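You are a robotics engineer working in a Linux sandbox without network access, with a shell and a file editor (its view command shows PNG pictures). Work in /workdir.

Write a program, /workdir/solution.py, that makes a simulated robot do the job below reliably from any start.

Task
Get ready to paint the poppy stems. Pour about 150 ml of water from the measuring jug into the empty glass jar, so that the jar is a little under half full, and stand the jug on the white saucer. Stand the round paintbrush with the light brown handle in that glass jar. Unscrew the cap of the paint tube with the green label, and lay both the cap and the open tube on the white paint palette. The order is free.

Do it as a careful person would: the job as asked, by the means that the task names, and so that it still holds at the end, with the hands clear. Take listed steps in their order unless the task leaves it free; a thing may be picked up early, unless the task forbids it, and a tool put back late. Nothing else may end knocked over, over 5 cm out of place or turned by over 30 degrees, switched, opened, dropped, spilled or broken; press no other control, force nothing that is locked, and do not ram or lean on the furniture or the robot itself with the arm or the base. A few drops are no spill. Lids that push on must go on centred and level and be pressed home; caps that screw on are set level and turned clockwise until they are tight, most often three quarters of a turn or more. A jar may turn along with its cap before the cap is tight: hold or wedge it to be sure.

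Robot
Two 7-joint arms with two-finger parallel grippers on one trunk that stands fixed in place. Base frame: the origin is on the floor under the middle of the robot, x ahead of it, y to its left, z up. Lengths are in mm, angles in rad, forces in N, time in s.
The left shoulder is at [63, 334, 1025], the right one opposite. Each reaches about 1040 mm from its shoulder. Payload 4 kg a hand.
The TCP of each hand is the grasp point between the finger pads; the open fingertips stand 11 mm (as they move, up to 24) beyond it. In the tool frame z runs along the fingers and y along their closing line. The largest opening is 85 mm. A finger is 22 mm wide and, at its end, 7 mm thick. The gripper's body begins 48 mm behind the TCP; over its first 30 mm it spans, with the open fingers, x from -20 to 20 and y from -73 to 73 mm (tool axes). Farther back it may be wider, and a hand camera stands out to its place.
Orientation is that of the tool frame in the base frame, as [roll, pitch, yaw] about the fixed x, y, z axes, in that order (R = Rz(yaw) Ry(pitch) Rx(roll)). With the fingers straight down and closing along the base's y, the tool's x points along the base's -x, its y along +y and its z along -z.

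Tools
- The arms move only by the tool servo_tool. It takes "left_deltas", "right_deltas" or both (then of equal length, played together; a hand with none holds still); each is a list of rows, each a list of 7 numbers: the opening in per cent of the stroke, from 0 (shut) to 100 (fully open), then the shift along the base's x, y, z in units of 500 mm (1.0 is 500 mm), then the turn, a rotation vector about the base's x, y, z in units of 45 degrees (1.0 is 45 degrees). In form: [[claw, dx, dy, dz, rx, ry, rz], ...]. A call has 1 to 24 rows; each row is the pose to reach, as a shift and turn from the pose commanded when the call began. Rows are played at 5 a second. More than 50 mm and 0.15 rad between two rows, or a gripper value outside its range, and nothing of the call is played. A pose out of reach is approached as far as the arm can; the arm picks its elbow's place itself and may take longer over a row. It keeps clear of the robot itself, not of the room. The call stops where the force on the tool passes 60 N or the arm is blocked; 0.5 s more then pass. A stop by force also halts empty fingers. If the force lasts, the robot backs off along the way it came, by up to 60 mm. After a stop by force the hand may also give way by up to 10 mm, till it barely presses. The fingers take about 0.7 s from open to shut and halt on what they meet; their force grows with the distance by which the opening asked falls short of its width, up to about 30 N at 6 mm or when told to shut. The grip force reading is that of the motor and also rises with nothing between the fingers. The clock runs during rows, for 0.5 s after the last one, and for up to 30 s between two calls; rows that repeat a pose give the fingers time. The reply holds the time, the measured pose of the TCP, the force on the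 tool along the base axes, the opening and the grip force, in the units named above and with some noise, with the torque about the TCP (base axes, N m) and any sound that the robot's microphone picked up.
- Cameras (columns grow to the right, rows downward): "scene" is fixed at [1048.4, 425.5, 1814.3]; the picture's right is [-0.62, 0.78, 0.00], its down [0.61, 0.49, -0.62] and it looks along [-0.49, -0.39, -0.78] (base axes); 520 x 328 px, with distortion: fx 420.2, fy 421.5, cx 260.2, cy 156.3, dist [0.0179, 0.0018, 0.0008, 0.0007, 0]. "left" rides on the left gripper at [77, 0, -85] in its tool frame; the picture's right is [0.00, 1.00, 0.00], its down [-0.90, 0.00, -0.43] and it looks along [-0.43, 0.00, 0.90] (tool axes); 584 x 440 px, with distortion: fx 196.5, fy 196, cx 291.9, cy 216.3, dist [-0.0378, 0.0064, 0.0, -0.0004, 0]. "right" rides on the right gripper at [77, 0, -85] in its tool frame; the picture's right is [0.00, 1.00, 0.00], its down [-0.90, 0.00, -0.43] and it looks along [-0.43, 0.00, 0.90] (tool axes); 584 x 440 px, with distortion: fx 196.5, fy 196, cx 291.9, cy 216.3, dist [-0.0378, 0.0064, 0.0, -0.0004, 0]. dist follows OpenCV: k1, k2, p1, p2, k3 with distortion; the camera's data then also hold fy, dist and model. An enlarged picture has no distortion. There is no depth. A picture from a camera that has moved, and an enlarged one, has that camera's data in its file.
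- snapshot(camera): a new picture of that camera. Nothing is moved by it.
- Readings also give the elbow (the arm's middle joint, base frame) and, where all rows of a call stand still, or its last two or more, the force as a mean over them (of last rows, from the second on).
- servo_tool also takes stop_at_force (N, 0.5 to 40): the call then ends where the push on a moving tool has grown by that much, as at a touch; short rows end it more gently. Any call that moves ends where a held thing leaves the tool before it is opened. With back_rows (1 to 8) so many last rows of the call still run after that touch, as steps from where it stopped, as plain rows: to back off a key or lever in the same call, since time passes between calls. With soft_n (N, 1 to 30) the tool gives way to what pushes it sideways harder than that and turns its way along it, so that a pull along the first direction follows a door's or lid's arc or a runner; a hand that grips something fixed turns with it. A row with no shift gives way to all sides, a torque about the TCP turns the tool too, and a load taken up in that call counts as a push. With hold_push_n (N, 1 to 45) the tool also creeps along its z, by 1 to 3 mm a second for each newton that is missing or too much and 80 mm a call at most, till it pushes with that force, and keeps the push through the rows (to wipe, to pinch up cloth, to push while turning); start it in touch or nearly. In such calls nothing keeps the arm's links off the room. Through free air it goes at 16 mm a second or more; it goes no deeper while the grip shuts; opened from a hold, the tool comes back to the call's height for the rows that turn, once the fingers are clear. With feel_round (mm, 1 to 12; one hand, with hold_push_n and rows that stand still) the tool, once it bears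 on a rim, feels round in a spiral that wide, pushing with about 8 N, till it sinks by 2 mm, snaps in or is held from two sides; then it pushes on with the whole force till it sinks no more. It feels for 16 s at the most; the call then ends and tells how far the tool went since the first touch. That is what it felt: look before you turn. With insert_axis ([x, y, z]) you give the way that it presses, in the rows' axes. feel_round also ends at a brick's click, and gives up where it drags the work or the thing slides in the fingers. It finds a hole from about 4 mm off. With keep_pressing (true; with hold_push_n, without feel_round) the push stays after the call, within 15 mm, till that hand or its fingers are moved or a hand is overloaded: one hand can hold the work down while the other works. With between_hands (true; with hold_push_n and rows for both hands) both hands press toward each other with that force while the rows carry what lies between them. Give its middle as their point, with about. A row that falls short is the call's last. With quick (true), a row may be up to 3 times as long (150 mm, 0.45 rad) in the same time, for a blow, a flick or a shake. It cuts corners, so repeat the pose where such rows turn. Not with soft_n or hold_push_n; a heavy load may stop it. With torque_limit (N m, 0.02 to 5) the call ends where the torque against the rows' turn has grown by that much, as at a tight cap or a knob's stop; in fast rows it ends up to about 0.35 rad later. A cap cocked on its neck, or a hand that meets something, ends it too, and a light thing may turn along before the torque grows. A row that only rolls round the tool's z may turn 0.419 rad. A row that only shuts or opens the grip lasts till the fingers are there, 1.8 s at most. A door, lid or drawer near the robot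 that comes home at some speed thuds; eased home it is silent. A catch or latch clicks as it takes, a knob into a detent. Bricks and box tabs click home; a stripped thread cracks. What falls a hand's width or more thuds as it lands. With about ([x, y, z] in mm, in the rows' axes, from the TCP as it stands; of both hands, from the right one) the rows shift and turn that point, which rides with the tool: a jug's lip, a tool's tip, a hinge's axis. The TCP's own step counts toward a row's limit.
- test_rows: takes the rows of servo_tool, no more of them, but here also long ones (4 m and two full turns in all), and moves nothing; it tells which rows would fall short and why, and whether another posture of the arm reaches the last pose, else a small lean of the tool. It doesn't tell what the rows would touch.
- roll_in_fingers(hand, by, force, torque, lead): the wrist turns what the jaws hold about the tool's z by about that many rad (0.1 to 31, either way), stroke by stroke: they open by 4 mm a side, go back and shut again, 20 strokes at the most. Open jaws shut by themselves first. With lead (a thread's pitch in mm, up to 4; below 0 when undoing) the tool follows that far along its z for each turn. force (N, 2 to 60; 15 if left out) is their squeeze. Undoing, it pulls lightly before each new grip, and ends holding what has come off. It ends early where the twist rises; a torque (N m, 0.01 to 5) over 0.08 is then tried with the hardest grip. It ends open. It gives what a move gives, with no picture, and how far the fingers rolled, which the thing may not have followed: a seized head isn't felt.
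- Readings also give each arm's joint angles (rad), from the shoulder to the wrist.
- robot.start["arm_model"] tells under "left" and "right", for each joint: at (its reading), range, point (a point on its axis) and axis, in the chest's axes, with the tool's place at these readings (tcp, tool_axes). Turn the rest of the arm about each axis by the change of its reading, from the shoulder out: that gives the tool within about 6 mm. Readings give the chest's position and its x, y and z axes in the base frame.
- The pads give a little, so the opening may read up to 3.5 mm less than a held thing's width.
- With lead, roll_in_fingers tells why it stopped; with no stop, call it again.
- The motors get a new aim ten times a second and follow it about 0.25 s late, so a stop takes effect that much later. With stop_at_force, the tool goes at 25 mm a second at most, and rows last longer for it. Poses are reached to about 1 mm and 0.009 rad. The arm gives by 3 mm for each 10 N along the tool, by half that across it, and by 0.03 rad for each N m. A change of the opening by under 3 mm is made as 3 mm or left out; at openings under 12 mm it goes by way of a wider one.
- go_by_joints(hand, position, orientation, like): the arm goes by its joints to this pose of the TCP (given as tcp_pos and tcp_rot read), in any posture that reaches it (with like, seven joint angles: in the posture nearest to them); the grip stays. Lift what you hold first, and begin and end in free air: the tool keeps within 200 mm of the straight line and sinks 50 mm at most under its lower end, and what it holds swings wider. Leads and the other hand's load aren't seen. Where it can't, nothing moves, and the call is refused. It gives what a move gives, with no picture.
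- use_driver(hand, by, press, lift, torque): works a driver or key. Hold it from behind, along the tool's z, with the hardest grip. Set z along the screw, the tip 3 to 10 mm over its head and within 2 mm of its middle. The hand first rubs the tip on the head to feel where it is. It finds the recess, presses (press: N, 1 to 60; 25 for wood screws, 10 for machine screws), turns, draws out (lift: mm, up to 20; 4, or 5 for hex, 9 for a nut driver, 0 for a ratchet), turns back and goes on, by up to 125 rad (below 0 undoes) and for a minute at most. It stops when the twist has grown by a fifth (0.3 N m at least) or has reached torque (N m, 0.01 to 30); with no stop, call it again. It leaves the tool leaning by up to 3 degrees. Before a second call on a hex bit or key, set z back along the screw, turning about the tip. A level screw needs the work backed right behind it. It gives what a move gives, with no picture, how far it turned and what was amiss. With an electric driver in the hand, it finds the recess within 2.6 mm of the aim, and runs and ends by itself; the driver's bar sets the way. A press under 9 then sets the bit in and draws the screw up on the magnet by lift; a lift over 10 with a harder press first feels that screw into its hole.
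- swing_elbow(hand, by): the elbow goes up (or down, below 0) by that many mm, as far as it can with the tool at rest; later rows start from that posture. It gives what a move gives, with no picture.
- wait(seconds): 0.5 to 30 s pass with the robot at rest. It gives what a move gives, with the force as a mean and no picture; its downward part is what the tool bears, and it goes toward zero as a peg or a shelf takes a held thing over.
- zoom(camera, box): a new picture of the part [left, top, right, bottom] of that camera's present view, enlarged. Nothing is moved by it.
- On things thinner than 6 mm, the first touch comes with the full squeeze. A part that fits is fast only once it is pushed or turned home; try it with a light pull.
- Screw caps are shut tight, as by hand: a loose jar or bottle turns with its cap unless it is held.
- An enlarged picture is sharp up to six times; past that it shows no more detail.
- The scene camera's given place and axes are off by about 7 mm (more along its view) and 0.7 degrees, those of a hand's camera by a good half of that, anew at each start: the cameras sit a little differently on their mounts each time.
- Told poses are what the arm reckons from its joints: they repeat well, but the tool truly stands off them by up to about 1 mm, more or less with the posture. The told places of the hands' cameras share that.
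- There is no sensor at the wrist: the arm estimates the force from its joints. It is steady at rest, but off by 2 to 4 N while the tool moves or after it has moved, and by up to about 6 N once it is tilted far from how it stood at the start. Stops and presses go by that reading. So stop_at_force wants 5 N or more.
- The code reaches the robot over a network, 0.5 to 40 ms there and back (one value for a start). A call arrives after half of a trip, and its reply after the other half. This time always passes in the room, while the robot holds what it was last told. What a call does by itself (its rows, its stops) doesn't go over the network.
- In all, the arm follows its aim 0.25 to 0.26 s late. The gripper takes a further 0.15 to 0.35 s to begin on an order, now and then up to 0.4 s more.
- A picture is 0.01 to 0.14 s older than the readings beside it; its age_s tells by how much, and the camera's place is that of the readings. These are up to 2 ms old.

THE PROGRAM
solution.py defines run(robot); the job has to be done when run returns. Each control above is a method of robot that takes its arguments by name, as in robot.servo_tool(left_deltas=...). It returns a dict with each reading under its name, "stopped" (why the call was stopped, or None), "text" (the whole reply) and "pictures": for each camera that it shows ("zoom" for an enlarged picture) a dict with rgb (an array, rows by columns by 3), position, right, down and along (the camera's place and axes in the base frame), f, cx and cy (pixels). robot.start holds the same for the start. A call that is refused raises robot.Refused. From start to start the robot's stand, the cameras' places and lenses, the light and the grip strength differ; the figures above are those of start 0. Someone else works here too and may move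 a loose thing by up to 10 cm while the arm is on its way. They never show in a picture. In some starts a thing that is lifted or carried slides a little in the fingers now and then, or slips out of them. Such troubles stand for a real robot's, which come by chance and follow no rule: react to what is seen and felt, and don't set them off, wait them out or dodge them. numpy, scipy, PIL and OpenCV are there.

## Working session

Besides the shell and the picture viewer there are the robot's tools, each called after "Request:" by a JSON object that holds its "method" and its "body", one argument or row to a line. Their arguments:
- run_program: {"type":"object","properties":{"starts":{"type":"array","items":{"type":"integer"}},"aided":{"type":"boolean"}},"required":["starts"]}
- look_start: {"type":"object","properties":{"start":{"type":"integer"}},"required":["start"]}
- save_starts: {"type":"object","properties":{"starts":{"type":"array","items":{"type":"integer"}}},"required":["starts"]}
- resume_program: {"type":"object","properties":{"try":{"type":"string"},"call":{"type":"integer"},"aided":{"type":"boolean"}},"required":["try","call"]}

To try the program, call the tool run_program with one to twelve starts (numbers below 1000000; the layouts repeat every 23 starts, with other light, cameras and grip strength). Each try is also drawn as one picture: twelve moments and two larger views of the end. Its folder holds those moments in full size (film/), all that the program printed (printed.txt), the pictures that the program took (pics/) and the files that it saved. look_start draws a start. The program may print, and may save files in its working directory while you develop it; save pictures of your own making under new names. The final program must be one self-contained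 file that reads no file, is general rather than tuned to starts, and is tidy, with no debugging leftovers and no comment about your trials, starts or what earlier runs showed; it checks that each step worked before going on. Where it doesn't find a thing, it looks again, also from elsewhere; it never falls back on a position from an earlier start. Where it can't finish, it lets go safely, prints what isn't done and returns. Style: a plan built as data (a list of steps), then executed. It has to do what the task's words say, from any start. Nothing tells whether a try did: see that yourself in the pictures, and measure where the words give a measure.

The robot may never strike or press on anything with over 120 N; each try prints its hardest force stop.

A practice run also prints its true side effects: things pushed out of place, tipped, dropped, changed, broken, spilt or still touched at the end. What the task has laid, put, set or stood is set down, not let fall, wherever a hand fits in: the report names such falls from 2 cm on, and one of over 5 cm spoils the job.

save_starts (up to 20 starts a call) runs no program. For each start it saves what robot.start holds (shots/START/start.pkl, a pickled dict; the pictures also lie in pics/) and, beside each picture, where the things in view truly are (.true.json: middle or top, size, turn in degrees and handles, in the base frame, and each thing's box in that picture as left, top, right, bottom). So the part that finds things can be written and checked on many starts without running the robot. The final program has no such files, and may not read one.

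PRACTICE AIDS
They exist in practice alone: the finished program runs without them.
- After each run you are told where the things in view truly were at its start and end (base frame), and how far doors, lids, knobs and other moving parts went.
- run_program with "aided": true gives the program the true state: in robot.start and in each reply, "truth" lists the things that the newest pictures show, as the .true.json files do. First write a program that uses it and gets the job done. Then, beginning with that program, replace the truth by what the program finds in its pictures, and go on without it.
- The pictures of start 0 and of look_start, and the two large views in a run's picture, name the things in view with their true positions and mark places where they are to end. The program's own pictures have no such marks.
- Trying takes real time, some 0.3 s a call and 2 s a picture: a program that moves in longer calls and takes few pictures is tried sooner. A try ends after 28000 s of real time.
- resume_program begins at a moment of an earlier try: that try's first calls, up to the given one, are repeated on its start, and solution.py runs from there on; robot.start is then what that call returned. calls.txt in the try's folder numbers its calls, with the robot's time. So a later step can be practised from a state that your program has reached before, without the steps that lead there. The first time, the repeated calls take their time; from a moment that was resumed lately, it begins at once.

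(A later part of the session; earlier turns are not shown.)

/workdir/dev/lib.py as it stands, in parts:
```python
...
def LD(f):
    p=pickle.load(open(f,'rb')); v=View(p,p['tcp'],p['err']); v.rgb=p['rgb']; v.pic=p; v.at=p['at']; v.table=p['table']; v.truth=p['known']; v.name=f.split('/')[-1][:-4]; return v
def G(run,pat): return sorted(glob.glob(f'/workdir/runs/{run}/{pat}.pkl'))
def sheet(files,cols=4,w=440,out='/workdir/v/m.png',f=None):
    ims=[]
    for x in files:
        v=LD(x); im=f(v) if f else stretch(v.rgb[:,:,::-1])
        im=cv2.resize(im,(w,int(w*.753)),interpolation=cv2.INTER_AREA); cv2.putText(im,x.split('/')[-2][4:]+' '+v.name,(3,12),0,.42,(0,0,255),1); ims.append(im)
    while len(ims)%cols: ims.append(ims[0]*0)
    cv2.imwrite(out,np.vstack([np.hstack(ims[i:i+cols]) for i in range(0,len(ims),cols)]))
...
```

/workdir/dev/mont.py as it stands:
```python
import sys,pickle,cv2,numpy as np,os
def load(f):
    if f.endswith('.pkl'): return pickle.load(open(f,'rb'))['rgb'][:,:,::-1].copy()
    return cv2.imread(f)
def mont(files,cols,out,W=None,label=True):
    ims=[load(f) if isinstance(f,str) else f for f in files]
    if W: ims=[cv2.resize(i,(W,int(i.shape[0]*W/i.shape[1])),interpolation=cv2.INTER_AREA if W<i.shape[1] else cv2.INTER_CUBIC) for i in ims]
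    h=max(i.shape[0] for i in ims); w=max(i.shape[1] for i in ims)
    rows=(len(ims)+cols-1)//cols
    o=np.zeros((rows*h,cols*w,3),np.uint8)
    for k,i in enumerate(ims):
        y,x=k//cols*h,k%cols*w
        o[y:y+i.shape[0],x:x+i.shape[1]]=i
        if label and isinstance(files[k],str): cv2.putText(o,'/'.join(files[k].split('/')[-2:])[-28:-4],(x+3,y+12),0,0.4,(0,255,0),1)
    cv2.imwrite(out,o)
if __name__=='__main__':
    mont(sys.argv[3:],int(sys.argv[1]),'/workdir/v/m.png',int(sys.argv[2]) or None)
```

Request:
{"method": "run_program", "body": {
  "starts": [4,12,7,11,9,13],
  "aided": true
}}

```text
start 4: the program ran to its end; ended at 675 s after 261 calls; force stops 0; side effects: none; picture: runs/089_start4/film.png
truly, at the start (base frame, mm): measuring jug middle [530.0, -345.0, 822.0], turned -90.0 degrees; glass jar middle [590.0, -210.0, 802.0], turned -90.0 degrees; saucer middle [730.0, -460.0, 760.0], turned -90.0 degrees; round paintbrush middle [528.0, -76.0, 769.0], turned 168.0 degrees; sap green paint tube middle [461.0, -193.0, 757.0], turned 1.0 degrees; paint palette middle [467.0, 316.0, 765.0], turned -84.0 degrees; tube cap middle [460.0, -154.0, 759.0], turned 1.0 degrees; poppy page middle [539.0, 19.0, 765.0], turned to -0.0 degrees (shut 0.0, open 160.0); sketchbook middle [533.0, 30.0, 761.0], turned -61.0 degrees; poppy study card middle [700.0, -280.0, 750.0], turned -86.0 degrees
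truly, at the end (base frame, mm): measuring jug middle [530.0, -345.0, 822.0], turned -90.0 degrees; glass jar middle [590.0, -210.0, 802.0], turned -90.0 degrees; saucer middle [730.0, -460.0, 760.0], turned -90.0 degrees; round paintbrush middle [528.0, -76.0, 769.0], turned 168.0 degrees; sap green paint tube middle [462.0, -192.0, 757.0], turned 1.0 degrees; paint palette middle [467.0, 316.0, 765.0], turned -84.0 degrees; palette lid middle [466.0, 312.0, 754.0], turned -84.0 degrees; pencil sketch middle [514.0, 591.0, 750.0], its own corners [[397.0, 730.0, 751.0], [422.0, 434.0, 750.0], [631.0, 452.0, 750.0], [606.0, 748.0, 750.0]], 100% lying open; tube cap middle [532.0, 165.0, 756.0], turned -120.0 degrees; poppy study card middle [700.0, -280.0, 750.0], turned -86.0 degrees
truly, parts that move: poppy page turns from 0 (shut) to 160 (open) degrees: -0 at the start, -0 to -0 on the way, -0 at the end; brass hook turns from 0 (shut) to 80 (open) degrees: 80 at the start, 80 to 80 on the way, 80 at the end; bamboo slats turns from 62 (shut) to 0 (open) degrees: 62.3 at the start, 62.3 to 62.3 on the way, 62.3 at the end; bamboo slats turns from 30 (shut) to 0 (open) degrees: 2.3 at the start, 2.3 to 2.3 on the way, 2.3 at the end
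lay_cap: the cap did not stay in the fingers
take_cap: the fingers closed to 0.0 mm, not on the cap
check_cap: the cap does not lie on the palette
take_cap: the fingers closed to 0.0 mm, not on the cap
check_cap: the cap does not lie on the palette
take_cap: the fingers closed to 0.0 mm, not on the cap
check_cap: the cap does not lie on the palette
take_cap: the fingers closed to 0.0 mm, not on the cap
check_cap: the cap does not lie on the palette
take_cap: the fingers closed to 0.0 mm, not on the cap
check_cap: the cap does not lie on the palette
Not done: the cap is on the palette

start 12: the program ran to its end; ended at 359 s after 118 calls; force stops 0; side effects: none; picture: runs/089_start12/film.png
truly, at the start (base frame, mm): measuring jug middle [530.0, -345.0, 822.0], turned -90.0 degrees; glass jar middle [590.0, -210.0, 802.0], turned -90.0 degrees; saucer middle [730.0, -460.0, 760.0], turned -90.0 degrees; round paintbrush middle [528.0, -76.0, 769.0], turned 168.0 degrees; sap green paint tube middle [461.0, -193.0, 757.0], turned 1.0 degrees; paint palette middle [467.0, 316.0, 765.0], turned -84.0 degrees; poppy page middle [539.0, 19.0, 765.0], turned to -0.0 degrees (shut 0.0, open 160.0); sketchbook middle [533.0, 30.0, 761.0], turned -61.0 degrees; tube cap middle [460.0, -154.0, 759.0], turned 1.0 degrees
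truly, at the end (base frame, mm): measuring jug middle [530.0, -345.0, 822.0], turned -90.0 degrees; glass jar middle [590.0, -210.0, 802.0], turned -90.0 degrees; saucer middle [730.0, -460.0, 760.0], turned -90.0 degrees; round paintbrush middle [528.0, -76.0, 769.0], turned 168.0 degrees; sap green paint tube middle [463.0, -193.0, 757.0], turned 2.0 degrees; paint palette middle [468.0, 316.0, 765.0], turned -84.0 degrees; tube cap middle [520.0, 353.0, 766.0], turned -89.0 degrees; palette lid middle [466.0, 312.0, 754.0], turned -84.0 degrees; pencil sketch middle [514.0, 591.0, 750.0], its own corners [[397.0, 730.0, 751.0], [422.0, 434.0, 750.0], [631.0, 452.0, 750.0], [606.0, 748.0, 750.0]], 100% lying open; poppy study card middle [700.0, -280.0, 750.0], turned -86.0 degrees
truly, parts that move: poppy page turns from 0 (shut) to 160 (open) degrees: -0 at the start, -0 to -0 on the way, -0 at the end; wooden paint box lid turns from 0 (shut) to 112 (open) degrees: 112 at the start, 112 to 112 on the way, 112 at the end; bamboo slats turns from 62 (shut) to 0 (open) degrees: 62.3 at the start, 62.3 to 62.3 on the way, 62.3 at the end; bamboo slats turns from 30 (shut) to 0 (open) degrees: 2.3 at the start, 2.3 to 2.3 on the way, 2.3 at the end; bamboo slats turns from 115 (shut) to 0 (open) degrees: 115.5 at the start, 115.5 to 115.5 on the way, 115.5 at the end
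lay_cap: the cap did not stay in the fingers
All done.

start 7: the program ran to its end; ended at 516 s after 211 calls; force stops 0; side effects: none; picture: runs/089_start7/film.png
truly, at the start (base frame, mm): measuring jug middle [530.0, -345.0, 822.0], turned -90.0 degrees; glass jar middle [590.0, -210.0, 802.0], turned -90.0 degrees; saucer middle [730.0, -460.0, 760.0], turned -90.0 degrees; round paintbrush middle [528.0, -76.0, 769.0], turned 168.0 degrees; sap green paint tube middle [461.0, -193.0, 757.0], turned 1.0 degrees; paint palette middle [467.0, 316.0, 765.0], turned -84.0 degrees; poppy page middle [539.0, 19.0, 765.0], turned to -0.0 degrees (shut 0.0, open 160.0); sketchbook middle [533.0, 30.0, 761.0], turned -61.0 degrees; violet paint tube middle [712.0, 125.0, 760.0], turned 6.0 degrees; brass hook middle [873.0, 122.0, 899.0], turned to 80.0 degrees (shut 0.0, open 80.0); terracotta water pot middle [695.0, 230.0, 795.0], turned -90.0 degrees; mauve paint tube middle [748.0, 105.0, 767.0], turned -51.0 degrees; orange paint tube middle [737.0, 55.0, 754.0], turned -82.0 degrees; cobalt blue paint tube middle [739.0, 128.0, 765.0], turned -41.0 degrees; lemon yellow paint tube middle [752.0, 44.0, 757.0], turned -80.0 degrees; tube cap middle [460.0, -154.0, 759.0], turned 1.0 degrees
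truly, at the end (base frame, mm): measuring jug middle [530.0, -345.0, 822.0], turned -90.0 degrees; glass jar middle [590.0, -210.0, 802.0], turned -90.0 degrees; saucer middle [730.0, -460.0, 760.0], turned -90.0 degrees; round paintbrush middle [529.0, -78.0, 770.0], turned 168.0 degrees; sap green paint tube middle [461.0, -194.0, 757.0], turned 1.0 degrees; paint palette middle [466.0, 319.0, 765.0], turned -84.0 degrees; palette lid middle [466.0, 315.0, 754.0], turned -84.0 degrees; pencil sketch middle [512.0, 596.0, 750.0], its own corners [[393.0, 733.0, 751.0], [422.0, 438.0, 750.0], [631.0, 458.0, 751.0], [602.0, 754.0, 750.0]], 100% lying open; tube cap middle [539.0, 181.0, 755.0], turned 84.0 degrees; poppy study card middle [700.0, -280.0, 750.0], turned -86.0 degrees
truly, parts that move: poppy page turns from 0 (shut) to 160 (open) degrees: -0 at the start, -0 to -0 on the way, -0 at the end; brass hook turns from 0 (shut) to 80 (open) degrees: 80 at the start, 80 to 80 on the way, 80 at the end; bamboo slats turns from 115 (shut) to 0 (open) degrees: 115.5 at the start, 115.5 to 115.5 on the way, 115.5 at the end; bamboo slats turns from 62 (shut) to 0 (open) degrees: 62.3 at the start, 62.3 to 62.3 on the way, 62.3 at the end; bamboo slats turns from 30 (shut) to 0 (open) degrees: 2.3 at the start, 2.3 to 2.3 on the way, 2.3 at the end; bamboo slats turns from 62 (shut) to 0 (open) degrees: 62.3 at the start, 62.3 to 62.3 on the way, 62.3 at the end; wooden paint box lid turns from 0 (shut) to 112 (open) degrees: 112 at the start, 112 to 112 on the way, 112 at the end
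lay_cap: the cap did not stay in the fingers
take_cap: the cap was not found
check_cap: the cap does not lie on the palette
take_cap: the cap was not found
check_cap: the cap does not lie on the palette
take_cap: a finger came down on something beside the cap
All done.

start 11: the program ran to its end; ended at 349 s after 116 calls; force stops 0; side effects: none; picture: runs/089_start11/film.png
truly, at the start (base frame, mm): measuring jug middle [530.0, -295.0, 822.0], turned -90.0 degrees; glass jar middle [590.0, -160.0, 802.0], turned -90.0 degrees; saucer middle [730.0, -410.0, 760.0], turned -90.0 degrees; round paintbrush middle [528.0, -26.0, 769.0], turned 168.0 degrees; sap green paint tube middle [461.0, -143.0, 757.0], turned 1.0 degrees; paint palette middle [467.0, 366.0, 765.0], turned -84.0 degrees; poppy page middle [539.0, 69.0, 765.0], turned to -0.0 degrees (shut 0.0, open 160.0); sketchbook middle [533.0, 80.0, 761.0], turned -61.0 degrees; tube cap middle [460.0, -104.0, 759.0], turned 1.0 degrees
truly, at the end (base frame, mm): measuring jug middle [530.0, -295.0, 822.0], turned -90.0 degrees; glass jar middle [590.0, -160.0, 802.0], turned -90.0 degrees; saucer middle [730.0, -410.0, 760.0], turned -90.0 degrees; round paintbrush middle [528.0, -26.0, 769.0], turned 168.0 degrees; sap green paint tube middle [462.0, -145.0, 757.0], turned 2.0 degrees; paint palette middle [467.0, 366.0, 765.0], turned -84.0 degrees; tube cap middle [521.0, 402.0, 767.0], turned 0.0 degrees; palette lid middle [466.0, 362.0, 754.0], turned -84.0 degrees; pencil sketch middle [514.0, 641.0, 750.0], its own corners [[397.0, 780.0, 751.0], [422.0, 484.0, 750.0], [631.0, 502.0, 750.0], [606.0, 798.0, 750.0]], 100% lying open; terracotta water pot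 middle [695.0, 280.0, 795.0], turned -90.0 degrees
truly, parts that move: poppy page turns from 0 (shut) to 160 (open) degrees: -0 at the start, -0 to -0 on the way, -0 at the end; bamboo slats turns from 62 (shut) to 0 (open) degrees: 62.3 at the start, 62.3 to 62.3 on the way, 62.3 at the end; bamboo slats turns from 115 (shut) to 0 (open) degrees: 115.5 at the start, 115.5 to 115.5 on the way, 115.5 at the end; bamboo slats turns from 30 (shut) to 0 (open) degrees: 2.3 at the start, 2.3 to 2.3 on the way, 2.3 at the end; bamboo slats turns from 30 (shut) to 0 (open) degrees: -0 at the start, -0 to -0 on the way, -0 at the end
lay_cap: the cap did not stay in the fingers
All done.

start 9: the program ran to its end; ended at 346 s after 116 calls; force stops 0; side effects: none; picture: runs/089_start9/film.png
truly, at the start (base frame, mm): measuring jug middle [580.0, -295.0, 822.0], turned -90.0 degrees; glass jar middle [640.0, -160.0, 802.0], turned -90.0 degrees; saucer middle [780.0, -410.0, 760.0], turned -90.0 degrees; round paintbrush middle [578.0, -26.0, 769.0], turned 168.0 degrees; sap green paint tube middle [511.0, -143.0, 757.0], turned 1.0 degrees; paint palette middle [517.0, 366.0, 765.0], turned -84.0 degrees; poppy page middle [589.0, 69.0, 765.0], turned to -0.0 degrees (shut 0.0, open 160.0); sketchbook middle [583.0, 80.0, 761.0], turned -61.0 degrees; tube cap middle [510.0, -104.0, 759.0], turned 1.0 degrees; palette lid middle [516.0, 362.0, 754.0], turned -84.0 degrees
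truly, at the end (base frame, mm): measuring jug middle [580.0, -295.0, 822.0], turned -90.0 degrees; glass jar middle [640.0, -160.0, 802.0], turned -90.0 degrees; saucer middle [780.0, -410.0, 760.0], turned -90.0 degrees; round paintbrush middle [578.0, -26.0, 769.0], turned 168.0 degrees; sap green paint tube middle [512.0, -143.0, 757.0], turned 1.0 degrees; paint palette middle [517.0, 366.0, 765.0], turned -84.0 degrees; palette lid middle [516.0, 362.0, 754.0], turned -84.0 degrees; tube cap middle [577.0, 402.0, 768.0], turned 0.0 degrees; pencil sketch middle [564.0, 641.0, 750.0], its own corners [[447.0, 780.0, 751.0], [472.0, 484.0, 750.0], [681.0, 502.0, 750.0], [656.0, 798.0, 750.0]], 100% lying open
truly, parts that move: poppy page turns from 0 (shut) to 160 (open) degrees: -0 at the start, -0 to -0 on the way, -0 at the end
lay_cap: the cap did not stay in the fingers
All done.

start 13: the program ran to its end; ended at 363 s after 131 calls; force stops 0; side effects: none; picture: runs/089_start13/film.png
truly, at the start (base frame, mm): measuring jug middle [530.0, -295.0, 822.0], turned -90.0 degrees; glass jar middle [590.0, -160.0, 802.0], turned -90.0 degrees; saucer middle [730.0, -410.0, 760.0], turned -90.0 degrees; round paintbrush middle [528.0, -26.0, 769.0], turned 168.0 degrees; sap green paint tube middle [461.0, -143.0, 757.0], turned 1.0 degrees; paint palette middle [467.0, 366.0, 765.0], turned -84.0 degrees; poppy page middle [539.0, 69.0, 765.0], turned to -0.0 degrees (shut 0.0, open 160.0); sketchbook middle [533.0, 80.0, 761.0], turned -61.0 degrees; tube cap middle [460.0, -104.0, 759.0], turned 1.0 degrees; palette lid middle [466.0, 362.0, 754.0], turned -84.0 degrees; terracotta water pot middle [695.0, 280.0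, 795.0], turned -90.0 degrees; violet paint tube middle [712.0, 175.0, 760.0], turned 6.0 degrees
truly, at the end (base frame, mm): measuring jug middle [530.0, -295.0, 822.0], turned -90.0 degrees; glass jar middle [590.0, -160.0, 802.0], turned -90.0 degrees; saucer middle [730.0, -410.0, 760.0], turned -90.0 degrees; round paintbrush middle [528.0, -26.0, 769.0], turned 168.0 degrees; sap green paint tube middle [461.0, -144.0, 757.0], turned 1.0 degrees; paint palette middle [467.0, 366.0, 765.0], turned -84.0 degrees; tube cap middle [521.0, 403.0, 766.0], turned 90.0 degrees; palette lid middle [466.0, 362.0, 754.0], turned -84.0 degrees; pencil sketch middle [514.0, 641.0, 750.0], its own corners [[397.0, 780.0, 751.0], [422.0, 484.0, 750.0], [631.0, 502.0, 750.0], [606.0, 798.0, 750.0]], 100% lying open; terracotta water pot middle [695.0, 280.0, 795.0], turned -90.0 degrees
truly, parts that move: poppy page turns from 0 (shut) to 160 (open) degrees: -0 at the start, -0 to -0 on the way, -0 at the end; brass hook turns from 0 (shut) to 80 (open) degrees: 80 at the start, 80 to 80 on the way, 80 at the end; bamboo slats turns from 62 (shut) to 0 (open) degrees: 62.3 at the start, 62.3 to 62.3 on the way, 62.3 at the end; bamboo slats turns from 115 (shut) to 0 (open) degrees: 115.5 at the start, 115.5 to 115.5 on the way, 115.5 at the end; bamboo slats turns from 30 (shut) to 0 (open) degrees: 2.3 at the start, 2.3 to 2.3 on the way, 2.3 at the end; bamboo slats turns from 30 (shut) to 0 (open) degrees: -0 at the start, -0 to -0 on the way, -0 at the end
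lay_cap: the cap did not stay in the fingers
All done.
```

```bash
cd /workdir && for s in 7 4; do echo == $s; grep -v "^jump" runs/089_start$s/log.txt | sed -n '/INJECT/,$p' | grep -E "see .*cap (True|False 0.[4-9])|stop|MOVED|grip|PRINT" | cut -c1-150 | head -$((s==7?32:10)); done; cat > /tmp/a.py <<'EOF'
exec(open('/workdir/dev/lib.py').read())
F=[f for f in G('089_start7','*_cap_l') if LD(f).focal>1100]
F=F[:3]+F[-8:]+[f for f in G('089_start4','*take_cap_l') if LD(f).focal>1100][:1]
sheet(F,cols=4,w=400,f=lambda v:v.rgb[:,:,::-1].copy())
EOF
python3 /tmp/a.py
```

```text
== 7
  stop 242.9 in row 13 (left hand): the force on the tool changed [538.9, 181.5, 781.9]
MOVED 244.7 paint palette [467.0, 316.0, 765.0] -84.0 -> [466.0, 319.0, 765.0] -84.0 0 tcp [539.0, 182.0, 783.0] [520.0, 2.0, 942.0]
  grip left 0.0 0.0 22.4
PRINT lay_cap: the cap did not stay in the fingers
PRINT take_cap: the cap was not found
  see 026_check_cap_l cap True 0.81 shift 0.3 err [ 0.5 -0.1 -5.7] -0.0
PRINT check_cap: the cap does not lie on the palette
PRINT take_cap: the cap was not found
  see 037_check_cap_l cap True 0.81 shift 0.3 err [ 0.4 -0.1 -3.8] -0.0
PRINT check_cap: the cap does not lie on the palette
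  stop 426.6 in row 2 (left hand): the force on the tool changed  [615.6, 237.3, 819.5]
PRINT take_cap: a finger came down on something beside the cap
  see 047_check_cap_l cap True 0.53 shift 0.1 err [ 63.8 -69.8  -0.3] -0.0
  see 049_check_cap_l cap False 0.5 shift 0.0 err [ 63.9 -69.8  -0.8] -0.0
  see 055_check_cap_l cap False 0.47 shift 14.2 err [100.7 -52.8   1.4] -0.0
  see 056_check_cap_l cap True 0.52 shift 6.7 err [ 64.2 -69.8  -0.9] -0.0
  stop 498.2 in row 19 (right hand): the force on the tool change [460.2, -183.1, 777.6]
PRINT All done.
== 4
  grip left 0.0 0.0 21.1
PRINT lay_cap: the cap did not stay in the fingers
  stop 287.5 in row 5 (left hand): the force on the tool changed  [532.3, 164.6, 796.0]
  grip left 0.0 0.0 21.1
  stop 304.3 in row 6 (left hand): the force on the tool changed  [532.7, 163.5, 796.2]
  grip left 0.0 0.0 20.9
PRINT take_cap: the fingers closed to 0.0 mm, not on the cap
  see 027_check_cap_l cap False 0.45 shift 0.9 err [ 0.   0.4 -4. ] 0.0
  see 027_check_cap_l cap True 0.73 shift 1.2 err [ 0.3  0.1 -4. ] 89.6
PRINT check_cap: the cap does not lie on the palette
```

View /workdir/v/m.png

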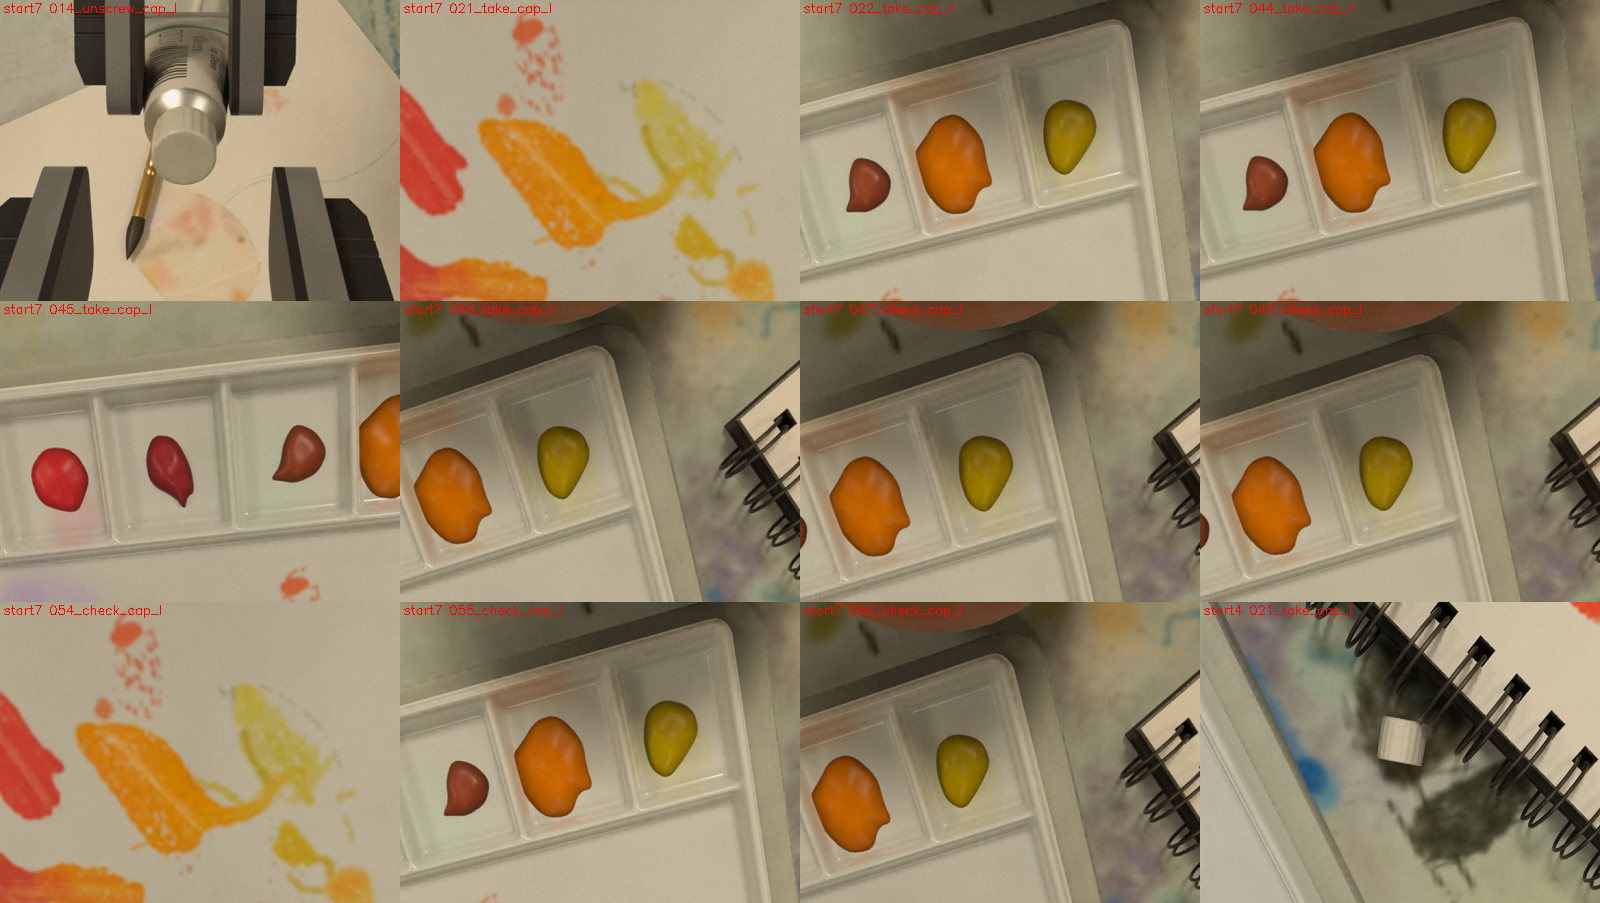

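```bash
cd /workdir && ls src dev && wc -l src/* && cat src/h_*.py src/i_*.py 2>/dev/null | head -700
```

```text
dev:
b.sh
base.py
cal.py
e1.py
e10.py
e2.py
e3.py
e4.py
e5.py
e6.py
e7.py
e8.py
e9.py
ed.py
f1.py
f2.py
f3.py
final_v1.py
final_v2.py
final_v3.py
fj.py
gh.py
gj.py
go.py
gs.py
gx.py
gx2.py
gx3.py
gx4.py
gx5.py
held.pkl
kin.py
lg.sh
lib.py
mg.py
mk.sh
mont.py
rig.py
scen.py
sm.sh
start.py
t1.py
t10.py
t2.py
t3.py
t4.py
t5.py
t6.py
t7.py
t8.py
t9.py
tail.py
tools.py
undef.py
vol.py
x_cen.py
x_crimp.py
x_drag.py
x_dropcap.py
x_first.py
x_grip.py
x_hist.py
x_hist2.py
x_jar.py
x_late.py
x_one.py
x_probe.py
x_probe2.py
x_roll.py
x_scen.py
x_step.py
x_thr.py

src:
a_geometry.py
b_view.py
c_shapes.py
d_calib.py
e_robot.py
f_studio.py
g_water.py
h_tube.py
i_brush.py
j_plan.py
   95 src/a_geometry.py
   41 src/b_view.py
  327 src/c_shapes.py
   82 src/d_calib.py
  246 src/e_robot.py
  154 src/f_studio.py
  183 src/g_water.py
  150 src/h_tube.py
   78 src/i_brush.py
   66 src/j_plan.py
 1422 total


# ---------------------------------------------------------------- the steps: tube and cap

TUBE_LEAN, TUBE_WIDTH = 20, 20
TUBE_GRASP = hand_down((15, 0, TUBE_AXIS), 0, TUBE_LEAN, 0) @ pose(-19 * Z)
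GENTLE = 3.9, 6.2     # the squeeze, in N, that holds the tube and presses no paint out
CAP_DEPTH = 18.5      # from the TCP to the middle of the held cap
CAP_SEAT = frame((TUBE_CAP, 0, 8.3), (-1, 0, -0.05), Z)     # the cap's middle, with z into the tube


def take_tube(studio):
    hand, tube = studio.right, studio.tube
    if hand.has(tube):
        return
    put_back(studio, hand)
    studio.rest(studio.left)
    studio.find(tube, hand)
    studio.reach_for(tube, hand, TUBE_GRASP, 32, 70)
    studio.feel_down(hand, tube, TUBE_GRASP, doubt=7 + abs(tube.at[2, 3] - studio.table))
    hand.pinch(TUBE_WIDTH, *GENTLE)
    studio.lift(hand, tube, 40)


def unscrew_cap(studio):
    left, right = studio.left, studio.right
    at_cap = lambda back: right.held @ CAP_SEAT @ pose(-(CAP_DEPTH + back) * Z)
    studio.travel(right, hand_down((520, 0, studio.table + 190), 90, 32 + TUBE_LEAN, 90))
    right.check_load()
    left.grip(30)
    studio.travel(left, at_cap(130))
    left.move(at_cap(30))
    sightings = [(right.look(carry(right.held, (5, 0, 9)), 130), TUBE),
                 (left.look(place(right.held @ CAP_SEAT), 70), TUBE_END)]
    right.follow(sightings, (3.5, 1.2, 3.5, 1.5, 3.5, 1.5), slack=4.5)
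    left.move(at_cap(20), speed=50)
    if left.move(at_cap(0), speed=20, touch=7):
        raise Failed("a finger met the tube on the way to the cap")
    for _ in range(3):
        studio.link.call("roll_in_fingers", hand="left", by=-14, force=12, lead=-1.5)
        if left.gap < 14:
            break
    if not 9 < left.gap < 14:
        raise Failed(f"the fingers stand at {left.gap} mm, not on a cap that has come off")
    left.opening, studio.cap.at = 0, studio.tube.at
    left.take(studio.cap, frame((CAP_DEPTH + 5) * Z, -Z, X))
    with suppress(Failed):      # the readings tell afterwards which hand holds what
        left.shift(-75 * left.pose[:3, 2], speed=40)
        left.move(at_cap(140))
    if not right.holds():
        return_tube(studio)
        raise Failed("the tube went along with its cap")
    studio.tube.shape = OPEN_TUBE


def return_tube(studio):
    """Lay the closed tube, which the left hand has by its cap, back; it folds flat as its tail lands."""
    left, right = studio.left, studio.right
    right.load = None
    studio.rest(right)
    studio.travel(left, pose(55 * Z) @ studio.tube.at @ CAP_SEAT @ turn(-35 * Y) @ pose(-CAP_DEPTH * Z))
    studio.set_down(left, 55, studio.table, 30)


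def mixing_spot(studio, across):
    """A point on that one of the palette's two mixing areas which is farther from the robot."""
    return max((carry(studio.palette.at, (across, y, PALETTE_FLOOR)) for y in (58, -58)), key=lambda spot: spot[0])


def find_cap(studio):
    """A cap that is not where it was let go is looked for, from close by, wherever the table has changed."""
    hand, cap = studio.left, studio.cap
    for point in newcomers(studio.first_views[hand], *studio.survey(hand)):
        guess = pose(np.r_[point[:2], studio.table + 7])
        studio.above(hand, point, CAP.distance)
        view = hand.picture(CAP, guess)
        for shape in (CAP, LYING_CAP):
            found = seen(shape, view, guess)
            if found is not None:
                cap.shape, cap.at = shape, levelled(found, guess[2, 3])
                return
    raise Failed("the cap was not found")


def take_cap(studio):
    """Pick up a cap that fell; if a rim beside it is in the fingers' way, they try it crosswise."""
    hand, cap = studio.left, studio.cap
    if hand.has(cap):
        return
    find_cap(studio)
    found = cap.at
    quarter = (azimuth(place(found) - hand.arm.shoulder) - yaw(found)) // 90
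    for side in (90 * quarter, 90 * quarter + 90):
        cap.at, grasp = found, hand_down(FINGERTIPS * Z, side)
        hand.grip(22)
        studio.travel(hand, pose(35 * Z) @ cap.at @ grasp)
        studio.feel_down(hand, cap, grasp, doubt=20)
        hand.grip(0)
        if 9 < hand.gap < 16:
            studio.lift(hand, cap, 40)
            return
    raise Failed(f"the fingers closed to {hand.gap} mm, not on the cap")


def lay_on_palette(studio, hand, target, opening):
    studio.travel(hand, pose(110 * Z) @ target)
    if not studio.still_there(studio.palette, hand, share=0.5, within=15):
        raise Failed("the palette is no longer where it was")
    hand.move(pose(16 * Z) @ target, speed=60)
    studio.set_down(hand, 16, studio.table + PALETTE_FLOOR, opening)


def lay_cap(studio):
    studio.find(studio.palette, studio.left)
    lay_on_palette(studio, studio.left, hand_down(mixing_spot(studio, -35) + (CAP_DEPTH + 5) * Z, 0), 26)


def check_on_palette(studio, thing):
    studio.find(studio.palette, studio.left)
    across, along, _ = carry(inverse(studio.palette.at), place(thing.at))
    if abs(across) > 100 or abs(along) > 140:
        raise Failed(f"the {thing.name} does not lie on the palette")


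def check_cap(studio):
    hand, cap = studio.left, studio.cap
    studio.check_let_go(cap)
    studio.above(hand, place(cap.at), CAP.distance)
    if not studio.still_there(cap, hand, share=1, within=8):
        find_cap(studio)
    check_on_palette(studio, cap)


def lay_tube(studio):
    hand = studio.right
    if apart(place(hand.pose), place(studio.palette.at)) < 250:
        studio.rest(hand)
    studio.find(studio.palette, studio.left)
    studio.rest(studio.left)
    spot = max(mixing_spot(studio, 58), mixing_spot(studio, -25), key=lambda p: apart(p, place(studio.cap.at)))
    outward = azimuth(spot - hand.arm.shoulder)
    target = hand_down(spot + 10 * heading(outward) + 8.5 * Z, outward, 30, outward) @ pose(-19 * Z)
    lay_on_palette(studio, hand, target, 32)


def check_tube(studio):
    studio.check_let_go(studio.tube)
    studio.rest(studio.right)
    studio.find(studio.tube, studio.left)
    check_on_palette(studio, studio.tube)


# ---------------------------------------------------------------- the steps: brush

BRUSH_GRASP = hand_down((-58, 0, FINGERTIPS), 180)
BRUSH_LEAN, BRUSH_TOWARD = 27, 60


def take_brush(studio):
    hand, brush = studio.right, studio.brush
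    if hand.has(brush):
        return
    put_back(studio, hand)
    studio.rest(studio.left)
    studio.find(brush, hand)
    studio.reach_for(brush, hand, BRUSH_GRASP, 24, 70)
    studio.feel_down(hand, brush, BRUSH_GRASP)
    hand.grip(0)
    if not 2 < hand.gap < 8:
        raise Failed(f"the fingers closed to {hand.gap} mm, not on the brush's handle")
    studio.lift(hand, brush, 40)


def leaning(studio, toward, lean, tip):
    """The brush's pose over or in the jar; the tip is given by how far back and how high it is."""
    return (pose(place(studio.jar.at)) @ turn(np.multiply.outer(toward + 180, Z)) @ pose((tip[0], 0, tip[1]))
            @ turn((90 - lean) * Y) @ pose((-BRUSH_HALF, 0, -BRUSH_AXIS)))


def stand_brush(studio):
    hand, eye = studio.right, studio.left
    holding = lambda *tip: leaning(studio, BRUSH_TOWARD, BRUSH_LEAN, tip) @ inverse(hand.hold)
    studio.rest(eye)
    studio.find(studio.jar, hand)
    studio.travel(hand, holding(0, JAR_HEIGHT + 25), hanging=60)
    watch_jar(studio, 150, 330)
    hand.follow([(eye.look(place(hand.held), 260), brush_from(eye.seen_from(hand.held)))],
                (3.5, 0, 3.5, 0, 3.5, 0), slides=(0, 10))
    hand.move(holding(0, JAR_HEIGHT + 10), speed=50)
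    if not sees_jar(studio, eye):
        raise Failed("the jar is not seen under the brush")
    hand.move(holding(8, 75), speed=50)
    hand.move(holding(22, 20), speed=50)
    hand.move(holding(28, 5), speed=15, touch=6)
    hand.release(26, studio.table)
    hand.shift(-70 * hand.pose[:3, 2], speed=70)


def check_brush(studio):
    hand = studio.right
    studio.check_let_go(studio.brush)
    studio.rest(studio.left)
    studio.find(studio.jar, hand)
    view = hand.look(place(studio.jar.at) + JAR_HEIGHT * Z, 200)
    tried = leaning(studio, np.arange(0, 360, 2), 32, (31, 5))
    found = fit([(view, BRUSH)], BRUSH.best(view, tried, 2.5), (2, 3, 2, 0, 2, 3))
    if BRUSH.score(view, found) < 0.3:
        raise Failed("the brush is not seen in the jar")


# ---------------------------------------------------------------- the steps: letting go

def put_back(studio, hand):
    """Set what the hand still holds down where it was taken from; a jug that hangs loose, where it is."""
    thing = hand.load
    if thing is None:
        return
    if thing is not studio.jug:
        studio.travel(hand, pose(CARRY_HEIGHT * Z) @ thing.at @ inverse(hand.hold))
    elif hand.secure:
        carry_jug(studio, pose(CARRY_HEIGHT * Z) @ thing.at)
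    studio.set_down(hand, CARRY_HEIGHT + 10, thing.at[2, 3], hand.gap + 16)


def clear_hands(studio):
    for hand in (studio.right, studio.left):
        put_back(studio, hand)
        studio.rest(hand)
```

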